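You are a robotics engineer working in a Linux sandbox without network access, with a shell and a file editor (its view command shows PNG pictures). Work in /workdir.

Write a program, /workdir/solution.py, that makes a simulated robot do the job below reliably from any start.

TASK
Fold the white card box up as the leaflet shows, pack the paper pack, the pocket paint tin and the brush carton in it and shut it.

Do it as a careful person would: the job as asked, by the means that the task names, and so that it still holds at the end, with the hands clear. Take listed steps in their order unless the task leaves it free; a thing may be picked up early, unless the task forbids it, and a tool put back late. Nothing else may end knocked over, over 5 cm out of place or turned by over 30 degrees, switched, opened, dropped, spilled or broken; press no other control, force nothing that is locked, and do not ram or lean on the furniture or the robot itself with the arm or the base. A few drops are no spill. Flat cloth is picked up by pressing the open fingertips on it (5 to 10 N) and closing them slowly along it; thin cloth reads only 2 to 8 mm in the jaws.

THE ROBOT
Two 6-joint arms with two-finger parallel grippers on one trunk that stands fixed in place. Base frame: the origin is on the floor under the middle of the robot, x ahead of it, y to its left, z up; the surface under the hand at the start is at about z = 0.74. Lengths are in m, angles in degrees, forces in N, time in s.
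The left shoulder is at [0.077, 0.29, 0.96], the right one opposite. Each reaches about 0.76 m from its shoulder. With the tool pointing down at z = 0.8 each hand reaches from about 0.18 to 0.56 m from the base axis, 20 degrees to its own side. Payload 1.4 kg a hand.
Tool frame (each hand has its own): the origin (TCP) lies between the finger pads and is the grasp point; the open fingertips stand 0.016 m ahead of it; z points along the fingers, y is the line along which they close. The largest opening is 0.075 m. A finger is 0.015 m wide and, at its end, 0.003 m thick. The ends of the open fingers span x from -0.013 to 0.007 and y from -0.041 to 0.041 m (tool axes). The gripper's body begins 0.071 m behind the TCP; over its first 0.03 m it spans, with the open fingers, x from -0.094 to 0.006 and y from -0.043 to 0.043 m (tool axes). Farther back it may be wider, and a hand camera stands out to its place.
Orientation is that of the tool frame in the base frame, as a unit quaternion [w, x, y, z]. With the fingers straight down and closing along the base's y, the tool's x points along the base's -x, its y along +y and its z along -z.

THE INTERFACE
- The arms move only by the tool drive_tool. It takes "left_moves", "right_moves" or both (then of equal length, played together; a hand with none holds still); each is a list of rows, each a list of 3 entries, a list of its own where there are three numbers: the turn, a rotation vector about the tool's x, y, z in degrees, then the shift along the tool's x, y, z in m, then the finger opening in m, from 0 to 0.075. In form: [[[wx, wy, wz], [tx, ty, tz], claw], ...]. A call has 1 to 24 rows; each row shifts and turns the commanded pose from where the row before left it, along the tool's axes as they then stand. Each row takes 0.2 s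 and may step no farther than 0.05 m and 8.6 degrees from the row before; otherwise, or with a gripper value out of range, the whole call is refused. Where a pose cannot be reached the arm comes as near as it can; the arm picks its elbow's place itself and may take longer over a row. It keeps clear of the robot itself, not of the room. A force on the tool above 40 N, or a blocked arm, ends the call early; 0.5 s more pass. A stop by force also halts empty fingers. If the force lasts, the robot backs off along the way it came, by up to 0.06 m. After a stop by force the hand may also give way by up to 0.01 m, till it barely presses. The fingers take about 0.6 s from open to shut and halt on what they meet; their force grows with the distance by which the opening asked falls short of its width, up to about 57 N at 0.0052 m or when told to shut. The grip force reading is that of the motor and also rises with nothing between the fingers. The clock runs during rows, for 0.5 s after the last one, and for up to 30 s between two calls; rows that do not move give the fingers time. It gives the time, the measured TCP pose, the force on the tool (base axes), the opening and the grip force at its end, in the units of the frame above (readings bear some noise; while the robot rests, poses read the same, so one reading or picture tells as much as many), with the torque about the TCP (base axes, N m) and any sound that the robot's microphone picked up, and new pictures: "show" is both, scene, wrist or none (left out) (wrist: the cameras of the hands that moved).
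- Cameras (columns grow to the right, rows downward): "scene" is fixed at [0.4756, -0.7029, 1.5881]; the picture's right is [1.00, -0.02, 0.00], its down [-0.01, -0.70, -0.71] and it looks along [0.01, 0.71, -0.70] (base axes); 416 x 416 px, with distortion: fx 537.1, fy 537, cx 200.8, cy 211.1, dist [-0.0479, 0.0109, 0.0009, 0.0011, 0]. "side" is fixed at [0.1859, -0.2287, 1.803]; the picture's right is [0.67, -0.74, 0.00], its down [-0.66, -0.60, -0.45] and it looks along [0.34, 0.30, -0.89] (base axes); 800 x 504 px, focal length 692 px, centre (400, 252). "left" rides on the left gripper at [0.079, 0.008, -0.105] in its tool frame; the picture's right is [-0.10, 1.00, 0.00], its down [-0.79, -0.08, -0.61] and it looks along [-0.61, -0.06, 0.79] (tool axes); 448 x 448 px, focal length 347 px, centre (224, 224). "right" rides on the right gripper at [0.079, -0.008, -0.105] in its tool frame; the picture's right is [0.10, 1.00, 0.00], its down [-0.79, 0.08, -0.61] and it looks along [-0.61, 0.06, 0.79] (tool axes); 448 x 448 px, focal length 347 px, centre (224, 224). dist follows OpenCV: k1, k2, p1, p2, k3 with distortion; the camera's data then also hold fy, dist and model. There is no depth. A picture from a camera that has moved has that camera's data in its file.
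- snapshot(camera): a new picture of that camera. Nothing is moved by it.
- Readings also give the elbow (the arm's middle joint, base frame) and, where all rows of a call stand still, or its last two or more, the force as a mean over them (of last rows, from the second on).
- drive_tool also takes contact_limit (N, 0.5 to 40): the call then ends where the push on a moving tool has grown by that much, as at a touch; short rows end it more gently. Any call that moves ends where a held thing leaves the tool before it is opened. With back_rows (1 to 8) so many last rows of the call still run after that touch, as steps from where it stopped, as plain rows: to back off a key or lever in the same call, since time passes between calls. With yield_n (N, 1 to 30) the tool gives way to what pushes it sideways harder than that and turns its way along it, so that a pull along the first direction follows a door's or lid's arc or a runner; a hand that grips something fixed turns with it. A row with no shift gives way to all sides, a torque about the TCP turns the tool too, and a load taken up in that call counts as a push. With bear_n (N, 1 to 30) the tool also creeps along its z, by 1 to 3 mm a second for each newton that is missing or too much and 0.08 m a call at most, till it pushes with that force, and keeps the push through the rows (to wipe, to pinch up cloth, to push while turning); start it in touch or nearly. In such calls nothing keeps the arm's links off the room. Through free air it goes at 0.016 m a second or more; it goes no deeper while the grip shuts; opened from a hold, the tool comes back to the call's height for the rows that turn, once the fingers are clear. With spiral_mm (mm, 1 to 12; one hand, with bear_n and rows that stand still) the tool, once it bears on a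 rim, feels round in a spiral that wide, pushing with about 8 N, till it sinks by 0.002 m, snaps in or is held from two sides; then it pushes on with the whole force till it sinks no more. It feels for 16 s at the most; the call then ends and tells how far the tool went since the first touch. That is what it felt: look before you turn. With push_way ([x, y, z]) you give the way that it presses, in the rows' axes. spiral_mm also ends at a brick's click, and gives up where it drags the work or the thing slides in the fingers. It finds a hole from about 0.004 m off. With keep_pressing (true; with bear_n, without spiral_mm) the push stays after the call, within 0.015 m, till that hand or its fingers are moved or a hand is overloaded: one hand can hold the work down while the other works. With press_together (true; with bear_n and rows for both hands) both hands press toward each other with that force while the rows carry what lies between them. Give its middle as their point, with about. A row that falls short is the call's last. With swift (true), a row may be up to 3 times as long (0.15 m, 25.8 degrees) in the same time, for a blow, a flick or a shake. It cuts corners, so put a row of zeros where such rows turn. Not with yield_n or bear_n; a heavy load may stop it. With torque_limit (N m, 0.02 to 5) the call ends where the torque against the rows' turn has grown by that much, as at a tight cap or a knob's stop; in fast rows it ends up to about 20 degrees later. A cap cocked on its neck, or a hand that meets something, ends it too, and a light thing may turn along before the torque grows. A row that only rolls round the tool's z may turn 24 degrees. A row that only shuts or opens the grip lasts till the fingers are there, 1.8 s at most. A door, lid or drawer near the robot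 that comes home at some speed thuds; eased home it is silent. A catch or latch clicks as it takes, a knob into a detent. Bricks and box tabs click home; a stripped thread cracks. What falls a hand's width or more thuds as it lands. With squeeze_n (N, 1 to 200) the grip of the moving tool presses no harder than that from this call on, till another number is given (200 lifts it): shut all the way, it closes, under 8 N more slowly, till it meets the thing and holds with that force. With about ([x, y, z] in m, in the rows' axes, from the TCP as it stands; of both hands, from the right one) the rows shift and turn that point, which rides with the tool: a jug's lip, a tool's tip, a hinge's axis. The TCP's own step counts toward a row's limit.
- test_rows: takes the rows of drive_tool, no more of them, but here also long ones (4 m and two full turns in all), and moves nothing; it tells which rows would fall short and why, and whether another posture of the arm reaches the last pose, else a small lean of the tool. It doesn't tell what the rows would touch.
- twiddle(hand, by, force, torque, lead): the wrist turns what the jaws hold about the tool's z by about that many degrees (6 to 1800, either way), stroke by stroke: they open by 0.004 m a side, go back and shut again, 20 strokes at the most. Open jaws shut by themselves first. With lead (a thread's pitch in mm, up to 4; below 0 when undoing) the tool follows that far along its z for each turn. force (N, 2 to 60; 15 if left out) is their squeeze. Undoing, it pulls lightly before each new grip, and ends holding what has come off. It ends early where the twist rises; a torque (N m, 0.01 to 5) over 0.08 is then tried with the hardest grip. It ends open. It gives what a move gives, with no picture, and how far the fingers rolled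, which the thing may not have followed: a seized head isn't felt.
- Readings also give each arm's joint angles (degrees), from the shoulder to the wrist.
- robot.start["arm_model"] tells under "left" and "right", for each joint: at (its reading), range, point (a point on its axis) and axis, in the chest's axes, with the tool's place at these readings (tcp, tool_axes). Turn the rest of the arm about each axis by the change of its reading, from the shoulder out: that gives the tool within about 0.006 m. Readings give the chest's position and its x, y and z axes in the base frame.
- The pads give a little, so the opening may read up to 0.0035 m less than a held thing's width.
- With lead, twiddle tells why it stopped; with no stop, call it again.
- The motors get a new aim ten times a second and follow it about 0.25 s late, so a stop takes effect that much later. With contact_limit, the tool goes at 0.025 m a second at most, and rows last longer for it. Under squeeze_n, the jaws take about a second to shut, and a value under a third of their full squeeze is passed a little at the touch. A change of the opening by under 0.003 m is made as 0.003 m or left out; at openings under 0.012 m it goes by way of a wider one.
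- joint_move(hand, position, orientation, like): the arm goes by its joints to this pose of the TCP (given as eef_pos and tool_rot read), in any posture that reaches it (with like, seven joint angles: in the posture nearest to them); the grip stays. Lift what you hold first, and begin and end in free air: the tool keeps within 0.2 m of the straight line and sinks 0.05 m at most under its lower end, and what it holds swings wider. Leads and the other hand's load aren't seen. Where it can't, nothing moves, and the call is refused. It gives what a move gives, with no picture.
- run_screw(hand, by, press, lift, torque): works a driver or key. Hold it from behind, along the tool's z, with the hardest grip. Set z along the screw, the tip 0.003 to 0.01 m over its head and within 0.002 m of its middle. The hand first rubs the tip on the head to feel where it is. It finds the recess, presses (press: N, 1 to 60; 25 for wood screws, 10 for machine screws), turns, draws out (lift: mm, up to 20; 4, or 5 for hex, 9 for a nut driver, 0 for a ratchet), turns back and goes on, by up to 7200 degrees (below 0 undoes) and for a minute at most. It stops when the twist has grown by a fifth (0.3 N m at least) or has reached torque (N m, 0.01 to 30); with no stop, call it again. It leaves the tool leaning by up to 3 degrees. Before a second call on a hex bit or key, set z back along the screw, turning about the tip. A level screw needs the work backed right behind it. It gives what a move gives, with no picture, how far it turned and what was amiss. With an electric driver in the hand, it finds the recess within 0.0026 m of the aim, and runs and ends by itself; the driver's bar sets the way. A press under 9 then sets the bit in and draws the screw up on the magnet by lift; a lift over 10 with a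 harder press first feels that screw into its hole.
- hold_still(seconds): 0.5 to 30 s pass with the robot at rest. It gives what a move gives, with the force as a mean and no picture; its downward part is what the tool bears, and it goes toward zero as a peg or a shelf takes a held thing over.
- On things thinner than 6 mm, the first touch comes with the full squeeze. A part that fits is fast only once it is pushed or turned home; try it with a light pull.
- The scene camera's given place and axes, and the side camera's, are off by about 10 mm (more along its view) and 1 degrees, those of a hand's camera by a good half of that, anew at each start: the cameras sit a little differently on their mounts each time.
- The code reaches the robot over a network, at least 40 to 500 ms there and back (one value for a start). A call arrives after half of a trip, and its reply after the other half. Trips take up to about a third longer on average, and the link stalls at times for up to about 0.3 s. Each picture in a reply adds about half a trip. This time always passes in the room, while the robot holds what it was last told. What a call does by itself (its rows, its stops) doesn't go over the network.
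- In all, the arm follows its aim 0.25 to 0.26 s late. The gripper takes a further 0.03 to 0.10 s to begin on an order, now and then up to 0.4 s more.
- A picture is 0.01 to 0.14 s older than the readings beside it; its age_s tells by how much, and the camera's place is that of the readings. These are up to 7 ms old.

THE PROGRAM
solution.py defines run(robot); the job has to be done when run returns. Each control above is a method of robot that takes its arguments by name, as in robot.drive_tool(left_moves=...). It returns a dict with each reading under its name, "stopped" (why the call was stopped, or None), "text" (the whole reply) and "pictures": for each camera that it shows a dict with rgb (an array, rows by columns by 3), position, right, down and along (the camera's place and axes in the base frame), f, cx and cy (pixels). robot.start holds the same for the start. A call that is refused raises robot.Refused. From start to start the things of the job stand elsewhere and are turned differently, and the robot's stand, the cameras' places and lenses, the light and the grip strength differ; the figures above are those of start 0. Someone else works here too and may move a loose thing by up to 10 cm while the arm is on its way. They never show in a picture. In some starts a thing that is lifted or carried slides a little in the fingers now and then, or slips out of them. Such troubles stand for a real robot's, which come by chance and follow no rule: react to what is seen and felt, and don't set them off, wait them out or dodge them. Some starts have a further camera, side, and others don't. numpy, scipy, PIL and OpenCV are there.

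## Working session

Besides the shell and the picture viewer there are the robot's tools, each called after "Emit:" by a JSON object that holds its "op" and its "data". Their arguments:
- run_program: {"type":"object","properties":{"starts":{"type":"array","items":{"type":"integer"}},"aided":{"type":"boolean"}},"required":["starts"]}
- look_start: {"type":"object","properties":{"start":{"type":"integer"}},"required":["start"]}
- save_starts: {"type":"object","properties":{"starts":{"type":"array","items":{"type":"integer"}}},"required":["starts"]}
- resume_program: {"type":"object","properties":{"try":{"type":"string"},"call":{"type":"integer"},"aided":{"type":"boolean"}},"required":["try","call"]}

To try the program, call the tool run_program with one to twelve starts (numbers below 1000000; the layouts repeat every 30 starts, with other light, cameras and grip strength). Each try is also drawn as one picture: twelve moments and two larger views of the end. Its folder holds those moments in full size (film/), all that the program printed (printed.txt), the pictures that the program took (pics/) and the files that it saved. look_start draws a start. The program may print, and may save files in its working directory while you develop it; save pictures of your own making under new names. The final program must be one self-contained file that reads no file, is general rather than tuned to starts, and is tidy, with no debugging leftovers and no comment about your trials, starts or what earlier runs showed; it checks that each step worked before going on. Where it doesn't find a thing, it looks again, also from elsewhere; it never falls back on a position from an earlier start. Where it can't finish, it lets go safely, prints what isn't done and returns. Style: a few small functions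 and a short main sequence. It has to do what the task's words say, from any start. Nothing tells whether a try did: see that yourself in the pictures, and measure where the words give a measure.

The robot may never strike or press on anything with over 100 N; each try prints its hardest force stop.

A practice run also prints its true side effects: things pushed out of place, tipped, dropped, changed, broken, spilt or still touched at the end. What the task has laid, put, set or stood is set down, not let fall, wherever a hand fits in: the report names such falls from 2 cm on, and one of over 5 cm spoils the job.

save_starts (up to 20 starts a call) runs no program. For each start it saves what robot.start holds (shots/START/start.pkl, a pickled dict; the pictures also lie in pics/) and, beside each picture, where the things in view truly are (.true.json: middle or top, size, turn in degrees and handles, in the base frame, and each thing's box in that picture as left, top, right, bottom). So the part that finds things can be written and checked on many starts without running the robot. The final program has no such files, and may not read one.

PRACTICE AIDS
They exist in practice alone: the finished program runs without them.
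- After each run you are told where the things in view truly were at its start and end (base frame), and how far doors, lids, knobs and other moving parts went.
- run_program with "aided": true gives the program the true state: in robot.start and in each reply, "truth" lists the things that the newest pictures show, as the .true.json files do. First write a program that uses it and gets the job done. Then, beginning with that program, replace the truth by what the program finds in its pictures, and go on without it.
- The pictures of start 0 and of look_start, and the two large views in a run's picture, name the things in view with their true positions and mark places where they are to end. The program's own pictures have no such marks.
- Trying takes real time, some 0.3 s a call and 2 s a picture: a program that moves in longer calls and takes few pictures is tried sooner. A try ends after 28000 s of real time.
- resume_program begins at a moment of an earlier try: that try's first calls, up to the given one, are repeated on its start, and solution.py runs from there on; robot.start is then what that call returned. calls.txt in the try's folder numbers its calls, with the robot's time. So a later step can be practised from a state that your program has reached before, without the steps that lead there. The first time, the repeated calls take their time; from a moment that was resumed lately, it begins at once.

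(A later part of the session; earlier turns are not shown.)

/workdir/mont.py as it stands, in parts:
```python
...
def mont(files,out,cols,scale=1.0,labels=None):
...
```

Emit:
{"op": "run_program", "data": {"starts": [18,1], "aided": true}}

```text
start 18: the program ran to its end; ended at 1411 s after 758 calls; force stops 2, the hardest at 40 N; side effects: none; picture: runs/092_start18/film.png
truly, at the start (base frame, m): white card box middle [0.425, 0.082, 0.741], turned 0.0 degrees; paper pack middle [0.293, -0.107, 0.748], turned 147.0 degrees; white card box inside top [0.425, 0.083, 0.743], turned 0.0 degrees; pocket paint tin middle [0.311, -0.221, 0.749], turned -162.0 degrees; brush carton middle [0.585, -0.137, 0.748], turned -134.0 degrees; white card box left side middle [0.313, 0.081, 0.741], turned to 0.0 degrees (shut 90.0, open 0.0); white card box left back ear middle [0.313, 0.182, 0.741], turned to 0.0 degrees (shut 90.0, open 0.0); white card box left front ear middle [0.313, -0.021, 0.741], turned to -0.0 degrees (shut 90.0, open 0.0); white card box back wall middle [0.424, 0.183, 0.741], turned to -0.0 degrees (shut 90.0, open 0.0); white card box front wall middle [0.425, -0.02, 0.741], turned to -0.0 degrees (shut 90.0, open 0.0); white card box wall top middle [0.425, -0.049, 0.741], turned to -0.0 degrees (shut 90.0, open 0.0); white card box left lid wing middle [0.323, 0.283, 0.741], turned to 0.0 degrees (shut 90.0, open 0.0); white card box inner wall middle [0.425, -0.077, 0.741], turned to -0.0 degrees (shut 90.0, open 0.0); white card box lid middle [0.424, 0.28, 0.741], turned to 0.0 degrees (shut 90.0, open 0.0); white card box right side middle [0.536, 0.082, 0.741], turned to 0.0 degrees (shut 90.0, open 0.0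); white card box right back ear middle [0.536, 0.183, 0.741], turned to 0.0 degrees (shut 90.0, open 0.0)
truly, at the end (base frame, m): white card box middle [0.405, 0.191, 0.742], turned -4.0 degrees; paper pack middle [0.293, -0.107, 0.748], turned 146.0 degrees; white card box inside top [0.405, 0.193, 0.743], turned -4.0 degrees; pocket paint tin middle [0.311, -0.221, 0.749], turned -162.0 degrees; brush carton middle [0.585, -0.137, 0.748], turned -134.0 degrees; white card box left lid wing middle [0.337, 0.398, 0.761], turned to 85.5 degrees (shut 90.0, open 0.0); white card box lid flap middle [0.426, 0.47, 0.759], turned to 58.6 degrees (shut 90.0, open 0.0); white card box left back ear middle [0.351, 0.274, 0.767], turned to 77.7 degrees (shut 90.0, open 0.0); white card box lid middle [0.42, 0.389, 0.741], turned to 0.0 degrees (shut 90.0, open 0.0); brass thumb nut middle [0.319, 0.7, 0.746], turned -90.0 degrees; white card box back wall middle [0.413, 0.292, 0.742], turned to -0.0 degrees (shut 90.0, open 0.0); white card box left side middle [0.318, 0.198, 0.767], turned to 88.9 degrees (shut 90.0, open 0.0); white card box right lid wing middle [0.503, 0.385, 0.761], turned to 88.2 degrees (shut 90.0, open 0.0); white page block middle [0.484, 0.666, 0.801], turned 0.0 degrees; brass thumb nut middle [0.319, 0.76, 0.746], turned -90.0 degrees; white card box right back ear middle [0.47, 0.264, 0.767], turned to 80.9 degrees (shut 90.0, open 0.0)
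truly, parts that move: white card box left side turns from 90 (shut) to 0 (open) degrees: 0 at the start, 0 to 135.2 on the way, 88.9 at the end; white card box left back ear turns from 90 (shut) to 0 (open) degrees: 0 at the start, -1.7 to 160.2 on the way, 77.7 at the end; white card box left front ear turns from 90 (shut) to 0 (open) degrees: -0 at the start, -1.7 to 155.7 on the way, 89.6 at the end; white card box back wall turns from 90 (shut) to 0 (open) degrees: -0 at the start, -2.4 to 3.9 on the way, -0 at the end; white card box front wall turns from 90 (shut) to 0 (open) degrees: -0 at the start, -0.4 to 91.5 on the way, 89.5 at the end; white card box wall top turns from 90 (shut) to 0 (open) degrees: -0 at the start, -2.3 to 86.4 on the way, 83.7 at the end; white card box left lid wing turns from 90 (shut) to 0 (open) degrees: 0 at the start, 0 to 153.2 on the way, 85.5 at the end; white card box inner wall turns from 90 (shut) to 0 (open) degrees: -0 at the start, -0.1 to 124.7 on the way, 95.4 at the end

start 1: the program ran to its end; ended at 786 s after 397 calls; force stops 0; side effects: none; picture: runs/092_start1/film.png
truly, at the start (base frame, m): white card box middle [0.436, 0.172, 0.741], turned 2.0 degrees; paper pack middle [0.46, -0.147, 0.748], turned -83.0 degrees; white card box inside top [0.436, 0.174, 0.743], turned 2.0 degrees; pocket paint tin middle [0.348, -0.154, 0.749], turned -93.0 degrees; brush carton middle [0.58, -0.144, 0.748], turned 17.0 degrees; white card box left side middle [0.325, 0.169, 0.741], turned to 0.0 degrees (shut 90.0, open 0.0); white card box left back ear middle [0.321, 0.27, 0.741], turned to 0.0 degrees (shut 90.0, open 0.0); white card box back wall middle [0.433, 0.274, 0.741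], turned to -0.0 degrees (shut 90.0, open 0.0); white card box left front ear middle [0.328, 0.066, 0.741], turned to -0.0 degrees (shut 90.0, open 0.0); white card box front wall middle [0.439, 0.071, 0.741], turned to -0.0 degrees (shut 90.0, open 0.0); white card box wall top middle [0.44, 0.042, 0.741], turned to -0.0 degrees (shut 90.0, open 0.0); white card box left lid wing middle [0.329, 0.37, 0.741], turned to 0.0 degrees (shut 90.0, open 0.0); white card box inner wall middle [0.441, 0.014, 0.741], turned to -0.0 degrees (shut 90.0, open 0.0); white card box right side middle [0.548, 0.176, 0.741], turned to 0.0 degrees (shut 90.0, open 0.0); white card box lid middle [0.43, 0.37, 0.741], turned to 0.0 degrees (shut 90.0, open 0.0); white card box right back ear middle [0.544, 0.277, 0.741], turned to 0.0 degrees (shut 90.0, open 0.0)
truly, at the end (base frame, m): white card box middle [0.398, 0.205, 0.742], turned 0.0 degrees; paper pack middle [0.46, -0.147, 0.748], turned -83.0 degrees; white card box inside top [0.398, 0.206, 0.743], turned 0.0 degrees; pocket paint tin middle [0.348, -0.154, 0.749], turned -93.0 degrees; brush carton middle [0.58, -0.144, 0.748], turned 17.0 degrees; white card box left lid wing middle [0.298, 0.407, 0.742], turned to 0.4 degrees (shut 90.0, open 0.0); white card box lid flap middle [0.399, 0.495, 0.742], turned to 0.2 degrees (shut 90.0, open 0.0); white card box left back ear middle [0.334, 0.279, 0.772], turned to 89.4 degrees (shut 90.0, open 0.0); white card box lid middle [0.399, 0.403, 0.741], turned to -0.0 degrees (shut 90.0, open 0.0); white card box back wall middle [0.399, 0.307, 0.742], turned to 0.0 degrees (shut 90.0, open 0.0); white card box left side middle [0.307, 0.205, 0.766], turned to 78.3 degrees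 (shut 90.0, open 0.0); white page block middle [0.484, 0.666, 0.801], turned 0.0 degrees; white card box right lid wing middle [0.5, 0.406, 0.742], turned to 0.6 degrees (shut 90.0, open 0.0); white card box right back ear middle [0.462, 0.276, 0.771], turned to 94.0 degrees (shut 90.0, open 0.0); blue divider middle [0.49, 0.711, 0.801], turned 0.0 degrees; white card box left front ear middle [0.335, 0.131, 0.772], turned to 87.8 degrees (shut 90.0, open 0.0)
truly, parts that move: white card box left side turns from 90 (shut) to 0 (open) degrees: 0 at the start, 0 to 137 on the way, 78.3 at the end; white card box left back ear turns from 90 (shut) to 0 (open) degrees: 0 at the start, -5.1 to 159.7 on the way, 89.4 at the end; white card box back wall turns from 90 (shut) to 0 (open) degrees: -0 at the start, -1.3 to 0.8 on the way, 0 at the end; white card box left front ear turns from 90 (shut) to 0 (open) degrees: -0 at the start, -5.1 to 154 on the way, 87.8 at the end; white card box front wall turns from 90 (shut) to 0 (open) degrees: -0 at the start, -0.4 to 91.5 on the way, 35.5 at the end; white card box wall top turns from 90 (shut) to 0 (open) degrees: -0 at the start, -0.2 to 79.8 on the way, 41 at the end; white card box left lid wing turns from 90 (shut) to 0 (open) degrees: 0 at the start, 0 to 0.5 on the way, 0.4 at the end; white card box inner wall turns from 90 (shut) to 0 (open) degrees: -0 at the start, -0 to 137 on the way, 77.2 at the end
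```

```bash
cd /workdir; cat runs/092_start18/log.txt | cut -c1-150 | head -230
```

```text
== find the blank t=0 real=0 saved at 0
8 see at 417 79 0  | 8 3 -0 t0
10 see at 414 81 0  | 11 1 -0 t0
12 see at 414 81 -0  | 11 1 0 t0
14 see at 414 81 -0  | 11 1 0 t0
   edge 0.25 [400. 200.  -1.]
== make room for folding t=28 real=18 saved at 14
17 see L 1/0 at 412 82 -0  | 13 0 0 t0
  prise 65/68 gf15 z0 lean 33 g58/46 gf8 [46.3] guess 19
26 see L 19/19 at 411 81 -0  | 13 -0 0 t0
  prise 66/67 gf11 z0 lean 30 g56/42 gf5 [66.8] guess 34
35 see L 31/30 at 410 81 -0  | 13 0 0 t0
38 pinched 22 gf7 l(-82,30,31)F(0,1,-4)g4 L=84 | 20 -3 0 t1
39 carried l(-92,149,31)F(1,1,-6)g4  | 11 116 0 t2
42 see L 47/47 at 421 197 0  | 14 1 -0 t0
46 see L 47/47 at 421 196 0  | 14 2 -0 t0
49 pinched 30 gf40 l(-83,31,21)F(-0,1,3)g2 L=86 | 18 0 -0 t3
50 carried l(-100,36,21)F(-0,1,2)g2  | 1 4 -0 t3
53 see L 48/49 at 420 198 0  | 15 2 -0 t0
56 see L 49/49 at 420 198 0  | 15 2 -0 t0
59 pinched 30 gf55 l(-84,30,22)F(-0,1,3)g2  | 19 1 -0 t3
60 carried l(-102,32,21)F(-1,1,4)g2  | -0 3 -0 t2
63 see L 48/48 at 417 199 -0  | 16 2 0 t0
66 see at 418 200 0  | 15 1 -0 t0
68 see at 419 201 0  | 14 0 -0 t0
70 see at 419 201 0  | 14 0 -0 t0
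72 see at 419 201 0  | 14 -0 -0 t0
== fold the right side t=152 real=118 saved at 89
92 see L 48/48 at 420 202 0  | 13 -1 -0 t0
95 pinched 30 gf54 l(-84,27,23)F(-1,1,3)g2  | 16 -2 -0 t2
96 carried l(-100,27,23)F(0,-1,-2)g2  | 0 -3 -1 t2
99 see L 50/50 at 412 200 -0  | 13 0 -1 t0
103 see R 0/1 at 412 200 -0  | 13 0 -1 t0
  prise 66/68 gf15 z-1 lean 26 g46/47 gf0 [6.6] guess 3
112 see R 5/7 at 399 200 -0  | 13 0 -1 t0
  prise 66/68 gf14 z-2 lean 25 g59/46 gf9 [41.3] guess 16
121 see R 16/16 at 381 199 -1  | 14 -0 -0 t0
  prise 65/68 gf7 z-1 lean 26 g55/42 gf9 [56.0] guess 25
130 see R 24/24 at 369 199 -1  | 15 0 -1 t0
133 pinched 16 gf10 l(88,29,37)F(1,-1,0)g5 L=49 R=80 | 9 2 -1 t0
135 bent 130 l(67,32,32)F(-1,-1,2)g4 R=125 | 17 3 -1 t0
140 see R 68/69 at 372 197 -1  | 14 0 -1 t0
144 crushed 27 gf3 l(40,31,3)F(1,0,-25)g33 R=140 RB=-12 RF=-12 | 14 0 -1 t0
150 see R 79/79 at 372 196 -1  | 14 1 -1 t0
== fold the left side t=253 real=212 saved at 150
154 see L 49/49 at 372 197 -1  | 14 0 -1 t0
157 pinched 30 gf55 l(-85,29,23)F(-0,1,3)g2 L=86 R=79 RB=0 RF=0 | 16 -1 -1 t3
158 carried l(-57,34,22)F(-0,0,-1)g2  | 45 3 -1 t3
161 see L 49/50 at 416 200 -1  | 15 -0 -1 t0
164 see L 50/50 at 416 201 -1  | 15 -1 -1 t0
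167 pinched 30 gf55 l(-85,30,22)F(-0,1,1)g2  | 17 -2 -1 t2
168 carried l(-98,29,22)F(0,-1,-6)g2  | 4 0 0 t2
171 see L 50/50 at 398 203 -1  | 15 -0 -0 t0
174 see L 50/50 at 398 203 -0  | 15 -0 -1 t0
177 pinched 30 gf55 l(-86,28,23)F(-1,1,3)g2  | 16 -1 -1 t3
179 bent 130 l(-69,29,12)F(-0,0,1)g2 L=128 | 23 -1 -1 t0
184 see L 71/71 at 397 205 -0  | 15 -0 -1 t0
188 crushed 31 gf0 l(-51,32,9)F(0,1,-24)g32 L=135 | 15 -0 -1 t0
194 see L 78/78 at 399 205 -0  | 15 -0 -1 t0
== fold the left back ear t=326 real=291 saved at 194
201 see at 399 206 0  | 15 -0 -0 t0
203 ear l(-87,114,26)F(0,0,-3)g2 L=90 | 15 -0 -0 t0
206 turned l(-73,33,27)F(1,0,-1)g2 r(35,-112,-1)F(1,1,-21)g0 LB=160 | 15 -0 -0 t0
213 see LB 91/91 at 399 206 0  | 15 -0 -0 t0
== fold the right back ear t=369 real=337 saved at 213
220 see at 400 208 0  | 15 -0 -0 t0
222 ear l(88,115,28)F(1,2,-6)g2 L=78 LB=91 R=90 | 15 -0 -0 t0
224 turned l(56,47,29)F(0,0,-1)g2 r(-46,-112,-1)F(1,2,-23)g0 RB=130 | 15 -0 -0 t0
229 squeezed l(57,53,21)F(3,-3,0)g18 r(-43,-114,-1)F(0,1,-21)g0 R=69 RB=137 | 4 3 7 t0
235 see RB 74/81 at 393 211 6  | 14 -1 -0 t0
242 see at 393 212 6  | 15 0 -0 t0
245 squeezed l(56,50,20)F(4,-3,1)g15 r(-44,-112,-1)F(-0,0,-20)g0 R=73 RB=141 | 4 2 6 t0
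251 see RB 78/83 at 385 214 12  | 14 -1 0 t0
258 see at 386 215 12 [0.6 1. ] | 14 0 -0 t0
261 squeezed l(58,48,22)F(4,-2,0)g14 r(-45,-110,-0)F(0,-0,-19)g0 R=76 | 4 1 6 t0
267 see RB 80/83 at 378 215 18  | 14 -0 -0 t0
Trouble: the right back ear does not stay folded
273 see at 378 215 19  | 14 0 -1 t0
276 see L 77/78 at 377 215 18  | 15 0 -0 t0
279 pinched 30 gf44 l(-86,30,22)F(1,1,-2)g2 L=90 R=61 RB=83 | 14 -3 -0 t0
280 carried l(-55,36,23)F(1,1,-4)g2  | 36 -18 -19 t1
283 see L 78/78 at 399 197 -1  | 14 0 -1 t0
290 see at 400 198 -1  | 14 -0 0 t0
  STOP 292 stopped in row 14 (left hand): the held thing left the tool; the commanded pose is now the measured one
293 squeezed l(55,45,20)F(3,-1,2)g14 r(-47,-116,-5)F(-1,-1,-19)g0 L=78 R=71 RB=146 | 1 4 7 t0
299 see RB 84/86 at 389 200 6  | 14 -0 0 t0
306 see at 392 207 6  | 14 0 -0 t0
309 squeezed l(61,46,22)F(3,-2,1)g15 r(-52,-114,-1)F(0,-1,-20)g0  | 5 3 5 t0
315 see RB 86/86 at 385 209 10  | 14 -0 -0 t0
322 see at 388 214 10  | 13 0 -0 t0
325 squeezed l(59,48,22)F(3,-2,2)g13 r(-50,-111,-1)F(0,-1,-19)g0 R=77 | 4 3 6 t0
331 see RB 85/86 at 381 215 15  | 13 1 0 t0
== fold the right front ear t=638 real=583 saved at 331
335 see L 77/78 at 380 215 15  | 14 1 0 t0
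338 pinched 30 gf45 l(-88,29,21)F(1,1,-2)g2 L=89 R=60 RB=86 | 12 -0 0 t1
339 carried l(-59,32,22)F(1,1,-3)g2  | 34 -14 -15 t1
342 see L 78/78 at 400 200 -0  | 14 1 0 t0
350 see at 403 206 0  | 15 0 -0 t0
352 ear l(89,-118,32)F(1,-1,-7)g2 L=78 R=89 RF=-2 | 15 0 -0 t2
354 turned l(51,-45,33)F(0,0,-7)g2 r(-52,-169,-1)F(1,1,-22)g0 R=92 RF=128 | 15 0 -0 t0
359 squeezed l(77,-44,26)F(2,0,1)g20 r(-52,-169,-1)F(1,1,-22)g0 top=4 R=69 RF=144 | 20 -3 -2 t9
365 see RF 84/83 at 409 204 -2  | 15 -0 -0 t0
== fold the left front ear t=713 real=658 saved at 365
372 see at 412 208 -1  | 14 -0 0 t0
374 ear l(-85,-118,26)F(1,1,-6)g2 L=90 top=-0 R=60 RF=83 | 14 -0 0 t0
377 turned l(-67,-30,26)F(-0,-1,1)g2 r(29,-169,-3)F(0,1,-21)g0 LF=156 | 14 -0 0 t1
384 see LF 90/88 at 411 208 -1  | 15 -0 -0 t0
== crease the inner wall t=755 real=698 saved at 384
387 see top -0/0 inner -0/0 at 411 209 -1  | 15 -1 -0 t0
  prise 68/68 gf10 z2 lean 30 g62/48 gf9 [17.1, 28.3] guess 18
396 see top -2/1 inner 13/8 at 411 208 -1  | 15 -0 -0 t0
  prise 67/68 gf10 z1 lean 29 g59/45 gf7 [14.7, 39.4] guess 28
405 see top -2/2 inner 21/15 at 410 210 -1  | 15 -1 -0 t0
  prise 67/67 gf9 z1 lean 28 g57/43 gf8 [11.1, 51.1] guess 34
414 see top -2/3 inner 27/21 at 409 212 -0  | 15 -0 -1 t0
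417 pinched 18 gf6 l(-13,-137,38)F(-0,0,-1)g4 L=76 LF=88 front=3 top=14 inner=69 | 14 -3 1 t0
418 carried l(-20,-141,37)F(-1,-0,-0)g4  | 11 -5 0 t0
420 bent 130 l(-16,-110,27)F(-2,2,2)g2 front=-0 inner=118 | 16 3 0 t0
425 see top -2/4 inner 70/65 at 399 201 0  | 15 -0 -0 t0
== roll in the front wall t=820 real=766 saved at 425
434 see at 400 202 0  | 14 -1 -0 t0
436 pinched r(-13,-133,22)F(1,0,-1)g2 top=7 inner=82 RB=83 | 14 -2 -0 t0
437 lifted r(-12,-114,63)F(2,1,4)g2 front=49 top=3 inner=39 | 14 -2 -0 t0
438 lowered r(-12,-131,33)F(2,2,-7)g40 front=22 inner=65 | 14 -2 -0 t0
439 behind r(-11,-129,30)F(4,8,-3)g75  | 14 -2 -0 t0
  STOP 440 stopped in row 4 (right hand): the force on the tool passed its limit at 40 N (the readings are from after the
441 raised r(-7,-106,32)F(11,37,-20)g75 l(15,26,0)F(-0,-2,-21)g0  | 14 -2 -0 t0
444 miss 11 13 r(-33,-78,54)F(0,10,-1)g60 front=48 | 14 -2 -0 t0
447 miss 11 16 r(-38,-82,45)F(-2,3,7)g50 front=39 top=-2 inner=86 | 12 -1 -2 t0
450 miss 10 11 r(-38,-83,41)F(2,8,-5)g50 top=1 inner=89 | 12 -1 -2 t0
453 miss 11 17 r(-38,-87,28)F(-0,2,-1)g50 LF=83 front=33 top=7 inner=101 | 12 -1 -2 t0
456 miss 4 7 r(-38,-82,31)F(-2,-3,1)g50 front=46 inner=98 R=65 RF=86 | 12 -1 -2 t0
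459 miss -1 1 r(-38,-80,30)F(-1,-4,-1)g50 front=54 RF=100 | 12 -1 -2 t0
462 miss -2 -7 r(-37,-77,30)F(2,-1,-3)g50 LF=90 front=57 RF=106 | 12 -1 -2 t0
465 miss -2 -10 r(-36,-75,31)F(4,4,-6)g50 LF=94 R=68 RF=110 | 12 -1 -1 t0
466 clamped r(-38,-73,30)F(1,-0,-4)g50 l(13,27,0)F(0,-2,-21)g0 LF=99 front=63 RF=115 | 12 -1 -1 t0
470 on strip l(57,-71,60)F(1,-4,-12)g0  | 11 0 -1 t0
472 wiggle l(53,-71,50)F(-0,-2,-29)g0 r(-36,-74,30)F(1,0,-2)g50 L=79 inner=101 R=71 | 11 0 -1 t0
473 wiggle l(53,-71,50)F(-0,-2,-28)g0 r(-36,-75,30)F(1,0,-2)g50 RF=118 | 11 0 -1 t0
476 on strip l(56,-78,54)F(0,-3,-12)g0 L=88 front=52 inner=112 R=77 RF=125 | 11 2 -1 t0
478 wiggle l(52,-77,45)F(-0,-2,-28)g0 r(-37,-81,23)F(1,1,-2)g50 RF=120 | 11 3 -1 t0
479 wiggle l(52,-77,45)F(-0,-2,-28)g0 r(-37,-81,23)F(1,1,-2)g50  | 11 3 -1 t0
482 on strip l(57,-68,53)F(1,-1,-10)g0 inner=115 R=75 | 11 3 -1 t0
484 wiggle l(53,-66,46)F(-0,0,-26)g0 r(-36,-81,23)F(1,1,-2)g50 L=90 | 11 3 -1 t0
485 wiggle l(53,-66,46)F(-0,0,-26)g0 r(-36,-81,23)F(1,1,-2)g50  | 11 3 -1 t0
488 on strip l(55,-81,52)F(1,-3,-11)g0  | 11 3 -1 t0
490 wiggle l(52,-79,46)F(-0,-2,-28)g0 r(-36,-81,23)F(1,1,-2)g49 RF=117 | 11 3 -1 t0
491 wiggle l(52,-79,46)F(-0,-2,-28)g0 r(-36,-81,23)F(1,1,-3)g49  | 11 3 -1 t0
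494 on strip l(57,-64,53)F(1,-1,-9)g0  | 11 4 -1 t0
496 wiggle l(53,-63,45)F(-0,-0,-27)g0 r(-36,-81,23)F(1,1,-2)g49 front=50 | 11 4 -1 t0
497 wiggle l(53,-63,45)F(-0,-0,-27)g0 r(-36,-81,23)F(1,1,-2)g49  | 11 4 -1 t0
Trouble: the front wall's tabs did not click home
508 see at 395 215 -0  | 15 -1 -1 t0
511 see L 78/78 at 394 215 -1 [1.  0.6] | 16 -1 -0 t0
514 pinched 30 gf55 l(-90,32,19)F(0,-0,0)g2 LB=78 LF=88 front=34 top=4 inner=67 RF=83 | 12 0 1 t1
515 carried l(-84,19,18)F(-0,-0,0)g2  | 17 -13 -0 t1
518 see L 80/78 at 394 202 -1  | 17 -0 -0 t0
527 see at 395 202 -1 [0.  0.7] | 16 -0 -0 t0
529 pinched r(-7,-127,30)F(-0,-1,0)g2 L=78 front=24 inner=62 | 16 -0 -0 t0
530 lifted r(-8,-106,66)F(-2,-3,10)g2 back=4 front=54 top=0 inner=29 | 15 -1 -0 t4
531 lowered r(-9,-129,38)F(0,-0,-2)g40 back=0 front=35 inner=50 | 15 -2 -1 t0
532 behind r(-7,-123,31)F(1,3,-0)g75  | 15 -2 -1 t0
533 raised r(-28,-62,76)F(-2,4,2)g75 l(14,26,1)F(-1,-2,-20)g0 front=80 RF=86 | 14 -2 -1 t0
536 miss -0 -3 r(-34,-67,69)F(-1,1,2)g60 inner=56 | 14 -2 -1 t0
537 miss 0 -0 r(-35,-71,62)F(-2,-1,2)g47 top=3 inner=63 | 14 -2 -1 t0
538 miss -1 -2 r(-36,-72,54)F(2,5,-10)g44 inner=76 | 14 -2 -1 t0
541 miss -4 -3 r(-35,-71,48)F(3,1,-15)g45 front=87 inner=80 RF=99 | 14 -2 -1 t0
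544 miss -9 -9 r(-35,-69,47)F(3,-3,-17)g42 LF=95 front=91 top=6 inner=85 R=78 RF=106 | 14 -2 -1 t0
547 miss -11 -13 r(-36,-70,44)F(5,-3,-23)g36 top=9 inner=88 R=81 | 14 -2 -1 t0
550 miss -9 -12 r(-32,-70,36)F(7,-1,-22)g30 L=82 LF=90 top=12 inner=112 RF=90 | 14 -2 -1 t0
553 miss -6 -16 r(-30,-71,37)F(6,2,-18)g20 L=85 top=24 inner=119 R=85 | 14 -2 -1 t0
554 clamped r(-32,-70,38)F(1,1,-9)g14 l(14,26,1)F(-1,-1,-20)g0 top=34 inner=125 | 14 -2 -1 t0
558 on strip l(48,-61,23)F(0,-1,-4)g0 top=50 inner=121 | 14 -5 -0 t0
561 on strip l(57,-72,51)F(1,-3,-11)g0  | 14 -5 -0 t0
563 wiggle l(37,-54,2)F(-2,-1,-19)g0 r(-31,-74,27)F(0,1,-4)g14  | 14 -5 -0 t0
  STOP 564 stopped in row 5 (left hand): the force on the tool passed its limit at 40 N (the readings are from after the 
565 wiggle l(36,-53,3)F(-1,1,-16)g0 r(-30,-72,28)F(0,1,-4)g21 top=46 inner=113 | 14 -6 -0 t0
568 on strip l(50,-54,19)F(-0,1,1)g0 top=52 inner=121 | 14 -4 -1 t0
571 on strip l(59,-79,54)F(1,-2,-9)g0  | 14 -4 -0 t1
573 wiggle l(56,-76,45)F(-0,-2,-27)g0 r(-31,-76,27)F(-0,0,-0)g16 L=88 top=70 inner=109 R=88 | 14 -5 -0 t0
  ! 574 heard: click, click
574 wiggle l(56,-76,44)F(-0,-2,-27)g0 r(-31,-76,27)F(0,1,-0)g20 top=86 inner=94 | 14 -5 -1 t0
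== fold the wings and flap t=1103 real=1075 saved at 583
587 see at 394 196 -1  | 15 -1 -1 t0
589 clamp r(-61,-76,22)F(0,0,-8)g9  | 15 -2 -1 t0
592 see LW -0/1 at 393 195 -1  | 16 -1 -1 t0
  prise 66/68 gf12 z1 lean 26 g59/45 gf11 [45.9] guess 20
601 see LW 17/18 at 393 195 -1  | 16 -1 -1 t0
  prise 66/68 gf13 z1 lean 23 g56/41 gf10 [64.2] guess 33
610 see LW 28/29 at 393 195 -1  | 16 -1 -1 t0
613 pinched 16 gf11 l(-79,210,26)F(-1,-0,1)g3 LW=87 | 17 -2 -1 t0
615 bent 125 l(-66,212,22)F(-1,1,-1)g3 LW=123 | 17 -2 -1 t0
620 see LW 68/68 at 393 194 -1  | 16 -1 -1 t0
624 crushed 24 gf0 l(-49,216,6)F(0,-0,-23)g22 LW=153 | 16 -1 -1 t0
630 see LW 85/86 at 393 194 -1  | 16 -1 -1 t0
634 see RW -0/1 at 393 195 -2  | 16 -2 -0 t0
  prise 68/68 gf10 z-1 lean 23 g62/48 gf9 [45.0] guess 17
643 see RW 17/18 at 393 195 -2  | 16 -2 -0 t0
  prise 68/68 gf13 z-1 lean 21 g57/43 gf8 [63.3] guess 30
652 see RW 28/28 at 393 195 -2  | 16 -2 -0 t0
655 pinched 16 gf55 l(96,218,35)F(-1,1,-4)g3 LW=86 RW=61 | 15 -1 1 t0
  STOP 656 stopped in row 9 (left hand): the held thing left the tool; the commanded pose is now the measured one
658 bent 130 l(61,210,13)F(0,-0,0)g0 RW=39 | 15 -1 1 t0
663 see RW 28/29 at 393 195 -1  | 16 -1 -1 t0
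666 pinched 15 gf14 l(83,218,32)F(1,1,-4)g3 RW=86 | 15 -1 0 t0
668 bent 130 l(66,216,27)F(10,3,-11)g2 RW=129 | 17 -0 -2 t0
673 see RW 70/71 at 398 198 -3  | 16 -2 -0 t0
677 crushed 22 gf0 l(37,207,-2)F(-1,-0,-22)g23 RW=158 | 16 -2 -0 t0
683 see RW 87/88 at 398 198 -3  | 16 -2 -0 t0
686 see flap 1/1 at 398 198 -3  | 16 -2 -0 t0
689 see flap 1/1 at 398 198 -3  | 16 -2 -0 t0
  prise 64/68 gf5 z1 lean 25 g58/44 gf10 [42.6] guess 17
698 see flap 18/16 at 398 199 -3  | 16 -3 -0 t0
  prise 63/68 gf8 z0 lean 23 g55/39 gf7 [59.4] guess 31
707 see flap 26/26 at 398 199 -2  | 16 -2 -1 t0
710 pinched 15 gf17 l(-26,268,28)F(1,0,-1)g2 flap=88 RW=88 | 16 -2 -1 t0
712 bent 108 l(-27,260,27)F(1,1,1)g2 flap=106 | 16 -2 -1 t0
717 see flap 58/59 at 398 197 -2  | 16 -0 -1 t0
== pack the paper pack t=1346 real=1454 saved at 725
727 paper pack NOT FOUND 280 -110 147 misfit 24 | 13 3 -1 z8 t0
739 paper pack found 186 -180 90 misfit 21 | 107 73 56 z8 t0
  ! 740 right hand out of reach, approached as far as the arm can: row 13 (row 13: the arm would meet the robot's body; short by 0.003 m and 5.0 degre
Trouble: the right hand cannot get there
746 see at 390 191 -3  | 15 -0 -1 t0
  ! 747 right hand out of reach, approached as far as the arm can: row 19 (row 19: the arm would meet the robot's body; short by 0.01 m and 4.0 degree
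Trouble: the right hand cannot get there
753 see at 389 191 -4  | 16 -0 -0 t0
  ! 754 right hand out of reach, approached as far as the arm can: row 19 (row 19: the arm would meet the robot's body; short by 0.012 m and 5.0 degre
Trouble: the right hand cannot get there
Not done: pack the paper pack, pack the paint tin, pack the brush carton, shut the box
```

```bash
cd /workdir && cat runs/092_start1/log.txt | cut -c1-170 | sed -n '12,200p'
```

```text
35 see L 27/28 at 441 169 1  | -4 3 1 t0
38 pinched 19 gf7 l(-84,30,33)F(-1,1,2)g3 L=84 | 1 1 -0 t2
39 carried l(-120,65,32)F(-0,1,1)g3  | -38 34 -1 t1
42 see L 46/46 at 418 200 0  | -2 4 1 t0
45 see at 416 199 0  | -0 5 1 t0
47 see at 416 198 -0  | 0 6 1 t0
49 see at 416 198 -0  | 0 6 1 t0
51 see at 415 197 -0  | 1 7 1 t0
== fold the right side t=112 real=83 saved at 62
65 see L 46/46 at 416 197 -0  | 0 7 1 t0
68 pinched 30 gf32 l(-83,30,23)F(-0,1,1)g2  | 3 6 1 t3
69 carried l(-96,33,23)F(0,1,1)g2  | -11 7 0 t3
72 see L 48/49 at 418 198 -1  | 1 6 1 t0
75 see L 48/49 at 418 198 -1  | 1 6 1 t0
78 pinched 30 gf51 l(-83,29,21)F(-0,2,3)g2 L=87 | 5 6 1 t2
79 carried l(-99,31,21)F(-0,1,3)g2  | -12 7 1 t2
82 see L 46/47 at 413 199 -1  | 1 6 1 t0
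86 see R 1/1 at 413 199 -1  | 1 6 1 t0
  prise 68/68 gf12 z1 lean 28 g62/48 gf8 [43.8] guess 16
95 see R 17/17 at 411 198 -1  | -0 7 1 t0
  prise 69/67 gf10 z1 lean 27 g58/45 gf7 [63.9] guess 29
104 see R 29/29 at 413 198 -1  | -1 7 1 t0
107 pinched 20 gf7 l(86,29,30)F(0,-1,1)g3 L=47 R=86 | -3 9 1 t0
109 bent 130 l(66,31,24)F(0,-1,2)g3 R=126 | -5 11 1 t0
114 see R 69/70 at 412 197 -1  | -0 8 1 t0
118 crushed 28 gf3 l(42,34,4)F(1,-0,-24)g34 R=138 RB=-7 RF=-7 | -1 8 1 t0
124 see R 78/79 at 411 197 -1  | -0 8 1 t0
== fold the left side t=220 real=183 saved at 124
128 see L 46/47 at 411 197 -1  | 0 8 1 t0
131 pinched 30 gf38 l(-83,30,23)F(-0,1,0)g2 L=86 R=78 RB=-0 RF=-0 | 4 7 1 t3
133 bent 125 l(-69,29,14)F(0,0,2)g2 L=122 | 11 6 1 t0
138 see L 67/68 at 412 199 -0  | 0 7 0 t0
142 crushed 31 gf1 l(-51,31,11)F(0,1,-24)g32 L=137 LB=-5 LF=-5 | 0 7 0 t0
148 see L 78/78 at 415 199 -0  | 1 7 0 t0
== fold the left back ear t=267 real=228 saved at 148
151 see L 78/78 at 416 199 -0  | 0 7 0 t0
154 pinched 30 gf51 l(-86,30,22)F(0,-0,-3)g2 L=89 LB=-1 LF=-1 | 1 8 1 t1
155 carried l(-100,31,20)F(0,-1,-3)g2  | -14 8 0 t0
158 see L 78/78 at 402 200 -1  | 0 7 1 t0
165 see at 401 200 -1  | 1 7 1 t0
167 ear l(-87,115,27)F(0,-0,-4)g2  | 1 7 1 t0
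170 turned l(-73,36,28)F(1,-0,1)g2 r(32,-110,-6)F(1,1,-20)g0 LB=160 | 1 7 1 t0
177 see LB 90/91 at 402 200 -1  | 0 7 1 t0
== fold the right back ear t=328 real=292 saved at 177
184 see at 402 201 -1  | 0 7 1 t0
186 ear l(88,115,27)F(1,2,-6)g2 L=78 LB=91 R=90 | 0 7 1 t0
188 turned l(55,47,28)F(1,0,-1)g2 r(-50,-111,-4)F(0,-1,-19)g0 RB=130 | 0 7 1 t0
193 squeezed l(83,46,21)F(0,-1,-2)g14 r(-50,-111,-4)F(0,-2,-19)g0 R=83 RB=166 | -4 8 3 t0
199 see RB 94/95 at 398 203 1  | -0 6 1 t0
== fold the right front ear t=383 real=350 saved at 199
206 see at 398 203 1  | 1 7 1 t0
208 ear l(87,-116,26)F(0,-1,-4)g2 R=90 RB=95 | 1 7 1 t0
210 turned l(52,-44,27)F(-1,-0,-4)g2 r(-49,-165,-4)F(1,1,-20)g0 RF=129 | 1 7 1 t0
215 squeezed l(82,-43,20)F(-0,-1,1)g18 r(-50,-165,-4)F(1,1,-21)g0 R=86 RF=155 | -1 7 1 t0
221 see RF 89/88 at 397 204 1  | 0 6 1 t0
== fold the left front ear t=436 real=405 saved at 221
228 see at 396 204 1  | 1 6 1 t0
230 ear l(-86,-114,27)F(1,0,-4)g2 L=90 R=78 RF=88 | 2 6 1 t0
233 turned l(-67,-33,27)F(0,-0,-2)g2 r(34,-165,-5)F(0,0,-20)g0 LF=154 | 2 6 1 t1
240 see LF 90/88 at 397 205 1  | 1 5 1 t0
== crease the inner wall t=481 real=450 saved at 240
244 see top -0/-0 inner 0/0 at 396 205 1  | 2 5 1 t0
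  prise 67/68 gf12 z4 lean 30 g61/48 gf7 [17.2, 28.0] guess 17
253 see top -0/2 inner 11/8 at 396 204 1  | 2 5 1 t0
  prise 68/68 gf9 z3 lean 29 g60/46 gf8 [14.6, 40.5] guess 26
262 see top -1/2 inner 20/15 at 397 203 2  | 1 5 0 t0
  prise 66/67 gf8 z3 lean 27 g56/42 gf6 [12.5, 50.3] guess 30
271 see top -0/3 inner 26/22 at 393 208 4  | 1 5 1 t0
274 pinched 18 gf10 l(-15,-134,37)F(0,-0,-1)g3 L=78 LF=87 front=4 top=14 inner=72 | 5 2 0 t0
275 carried l(-20,-137,37)F(-0,-1,-2)g3  | 8 1 -2 t0
277 bent 130 l(-19,-107,27)F(0,-0,1)g3 front=-0 inner=117 | 2 11 1 t0
282 see top -2/4 inner 70/65 at 403 201 -1  | 1 5 1 t0
== roll in the front wall t=551 real=524 saved at 282
291 see at 402 202 -1  | 2 4 1 t0
293 pinched r(-7,-133,27)F(0,0,-0)g2 top=7 inner=82 | 2 4 1 t0
294 lifted r(-6,-113,70)F(-0,-1,6)g2 front=50 top=3 inner=37 | 2 4 1 t0
295 lowered r(-7,-130,45)F(1,1,-2)g40 front=23 inner=64 | 2 4 1 t0
296 behind r(-11,-115,31)F(-1,-3,4)g75  | 2 4 1 t0
297 raised r(-26,-64,74)F(-2,3,3)g75 l(18,25,3)F(-0,-2,-23)g0 front=75 | 2 4 1 t0
298 miss 1 1 r(-33,-67,66)F(-2,-0,3)g60 front=80 | 2 4 1 t0
299 miss 1 0 r(-35,-71,61)F(-1,-1,4)g47  | 2 4 1 t0
302 miss 3 5 r(-35,-76,47)F(1,3,-4)g44 front=73 top=8 inner=92 | 2 4 1 t0
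303 miss -1 -1 r(-37,-74,46)F(3,4,-14)g45 LF=95 front=78 RF=97 | 2 4 1 t0
306 miss -5 -8 r(-35,-74,46)F(3,1,-16)g42 LF=102 front=83 R=81 RF=104 | 2 4 1 t0
309 miss -15 -11 r(-36,-65,42)F(4,-3,-19)g37 L=86 LF=114 front=91 R=87 RF=116 | 2 4 1 t0
312 miss -11 -10 r(-34,-68,34)F(6,-1,-22)g29 L=89 LF=98 inner=114 R=92 RF=103 | 2 4 1 t0
315 miss -7 -14 r(-31,-70,35)F(7,1,-18)g21 LF=93 inner=131 RF=96 | 2 4 1 t0
316 clamped r(-33,-70,36)F(2,2,-9)g13 l(18,26,3)F(-0,-2,-22)g0 LF=90 top=20 inner=137 RF=91 | 2 4 1 t0
320 on strip l(54,-60,28)F(-0,-2,-5)g0 top=43 inner=125 R=89 | 2 1 1 t0
323 on strip l(52,-64,25)F(-0,-2,-4)g0  | 2 1 1 t0
326 on strip l(54,-54,24)F(0,0,-2)g0  | 2 1 1 t0
329 on strip l(58,-77,56)F(1,-3,-10)g0  | 2 1 1 t0
331 wiggle l(55,-75,48)F(-0,-2,-27)g0 r(-32,-73,25)F(1,1,-5)g16 front=89 top=80 inner=88 | 2 1 1 t0
332 wiggle l(55,-75,49)F(-0,-2,-28)g0 r(-32,-74,24)F(1,1,-4)g20 top=76 inner=95 | 3 1 1 t0
335 on strip l(55,-50,26)F(0,-0,-3)g0 top=65 inner=112 | 2 4 1 t0
Trouble: the front wall's tabs did not click home
346 see at 399 186 -0  | 2 5 1 t0
349 see L 81/82 at 400 186 -0 [1.  0.5] | 1 5 1 t0
352 pinched 30 gf51 l(-87,29,21)F(-0,-1,-1)g2 front=52 top=38 inner=74 R=82 RF=86 | 1 5 1 t1
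353 carried l(-89,46,20)F(-0,-1,-1)g2  | -2 18 0 t1
356 see L 80/81 at 397 199 -1 [1.  0.5] | 1 5 1 t0
365 see at 396 198 -1 [0.  0.6] | 2 6 1 t0
367 pinched r(-6,-135,31)F(0,1,-2)g0 L=79 LF=80 front=38 RF=83 | 2 6 1 t0
Trouble: the inner wall was missed
378 see at 397 199 -1  | 1 5 1 t0
386 see at 395 204 -0 [0.  0.6] | 3 -0 0 t0
388 pinched r(-10,-138,29)F(0,1,-0)g0 LF=88 front=34 top=41 inner=78 RF=88 | 3 -0 0 t0
Trouble: the inner wall was missed
Not done: roll in the front wall, fold the wings and flap, pack the paper pack, pack the paint tin, pack the brush carton, shut the box
```

View /workdir/runs/092_start18/film.png

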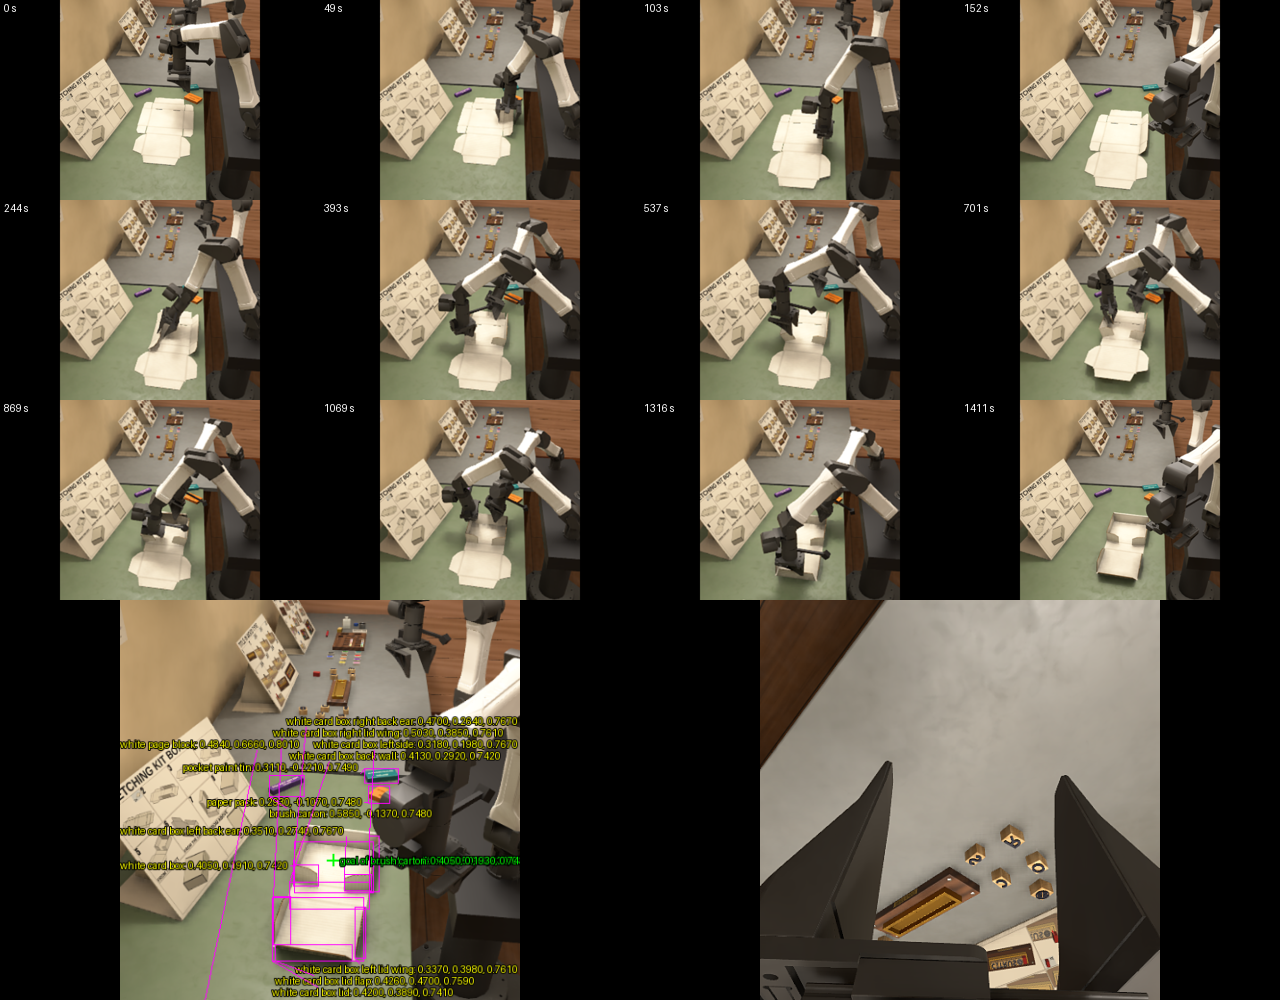

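```bash
cd /workdir && ls runs/092_start18/film; cat mont.py; cat x_hull.py; sed -n '226,231p;437,442p' runs/092_start18/calls.txt | cut -c1-200
```

```text
00_0s.png
01_49s.png
02_103s.png
03_152s.png
04_244s.png
05_393s.png
06_537s.png
07_701s.png
08_869s.png
09_1069s.png
10_1316s.png
11_1411s.png
import sys,cv2,numpy as np
def mont(files,out,cols,scale=1.0,labels=None):
    ims=[cv2.imread(f) if isinstance(f,str) else f for f in files]
    ims=[i if i is not None else np.zeros((10,10,3),np.uint8) for i in ims]
    ims=[cv2.resize(i,None,fx=scale,fy=scale,interpolation=cv2.INTER_CUBIC if scale>1 else cv2.INTER_AREA) for i in ims]
    h=max(i.shape[0] for i in ims);w=max(i.shape[1] for i in ims)
    rows=(len(ims)+cols-1)//cols
    M=np.zeros((rows*h,cols*w,3),np.uint8)
    for k,i in enumerate(ims):
        r,c=divmod(k,cols);M[r*h:r*h+i.shape[0],c*w:c*w+i.shape[1]]=i
        if labels: cv2.putText(M,str(labels[k]),(c*w+4,r*h+16),0,0.55,(0,255,255),2)
    cv2.imwrite(out,M)
if __name__=='__main__':
    out,cols,scale=sys.argv[1],int(sys.argv[2]),float(sys.argv[3])
    fs=sys.argv[4:]
    mont(fs,out,cols,scale,[f.split('/')[-1][:-4] for f in fs])
from c_arm import *
def hull(self, q):
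    """Balls (x, y, z, radius) that the other arm has to keep out of."""
    tip, R, points, axes = self.forward(q)
    body, wrist = tip + R @ [-0.046, 0, -0.12], tip + R @ [-0.046, 0, -0.182]
    shoulder, elbow, cuff = (points[j] + axes[j] * ((wrist - points[j]) @ axes[j]) for j in (1, 2, 3))
    rods = [(tip, tip + R @ [-0.03, 0, -0.08], 0.02), (body, wrist, 0.047), (wrist, cuff, 0.045),
            (wrist - 0.04 * axes[4], wrist + 0.04 * axes[4], 0.045), (cuff, elbow, 0.047), (elbow, shoulder, 0.045),
            (body, tip + R @ [0.095, 0, -0.115], 0.02)]
    return np.array([[*p, radius] for a, b, radius in rods for p in np.linspace(a, b, 7)])


def clearance(a, b):
    """The gap between two sets of balls."""
    return np.min(np.linalg.norm(a[:, None, :3] - b[:, :3], axis=2) - a[:, None, 3] - b[:, 3])


def hand_points(tip, R, opening):
    """Points on the outside of a hand, leaving out the last 15 mm of its fingers."""
    points = []
    for depth in (15, 22, 29, 36, 43, 50, 55, 59, 75, 90, 120):
        blade = np.interp(depth, [0, 28, 50, 55, 59], [10, 30, 52, 66, 98])
        half = 500 * opening + 3 + 0.2 * depth if depth < 80 else 45
        points += [(-b, y, -depth) for b in np.linspace(-7, blade, 2 + int(blade / 9)) for y in (-half, half)]
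    points += [(x, y, z) for x in (40, 65, 95) for y in (-18, 18) for z in (-105, -135)]
    return tip + np.array(points) @ R.T / 1000


226 400.3 s drive_tool
227 403.3 s drive_tool
228 408.8 s drive_tool
229 410.0 s drive_tool
230 413.2 s drive_tool
231 415.8 s drive_tool
437 844.3 s drive_tool
438 846.5 s drive_tool
439 850.2 s drive_tool
440 851.7 s drive_tool
441 852.9 s drive_tool
442 855.5 s drive_tool
```

```bash
cd /workdir && python3 -c "
import cv2
from mont import mont
F=['runs/092_start18/film/'+f for f in('05_393s.png','06_537s.png','08_869s.png')]
I=[cv2.imread(f) for f in F];print(I[0].shape)
mont(I,'v/a.png',3,1.2)"; grep -n "5[23][0-9]\.[0-9] s" runs/092_start18/calls.txt | head -20
```

```text
(400, 640, 3)
278:278 520.5 s drive_tool
279:279 522.0 s drive_tool
280:280 524.8 s drive_tool
281:281 527.3 s drive_tool
282:282 527.4 s snapshot
283:283 527.6 s snapshot
284:284 532.0 s drive_tool
285:285 537.0 s drive_tool
286:286 538.4 s drive_tool
```

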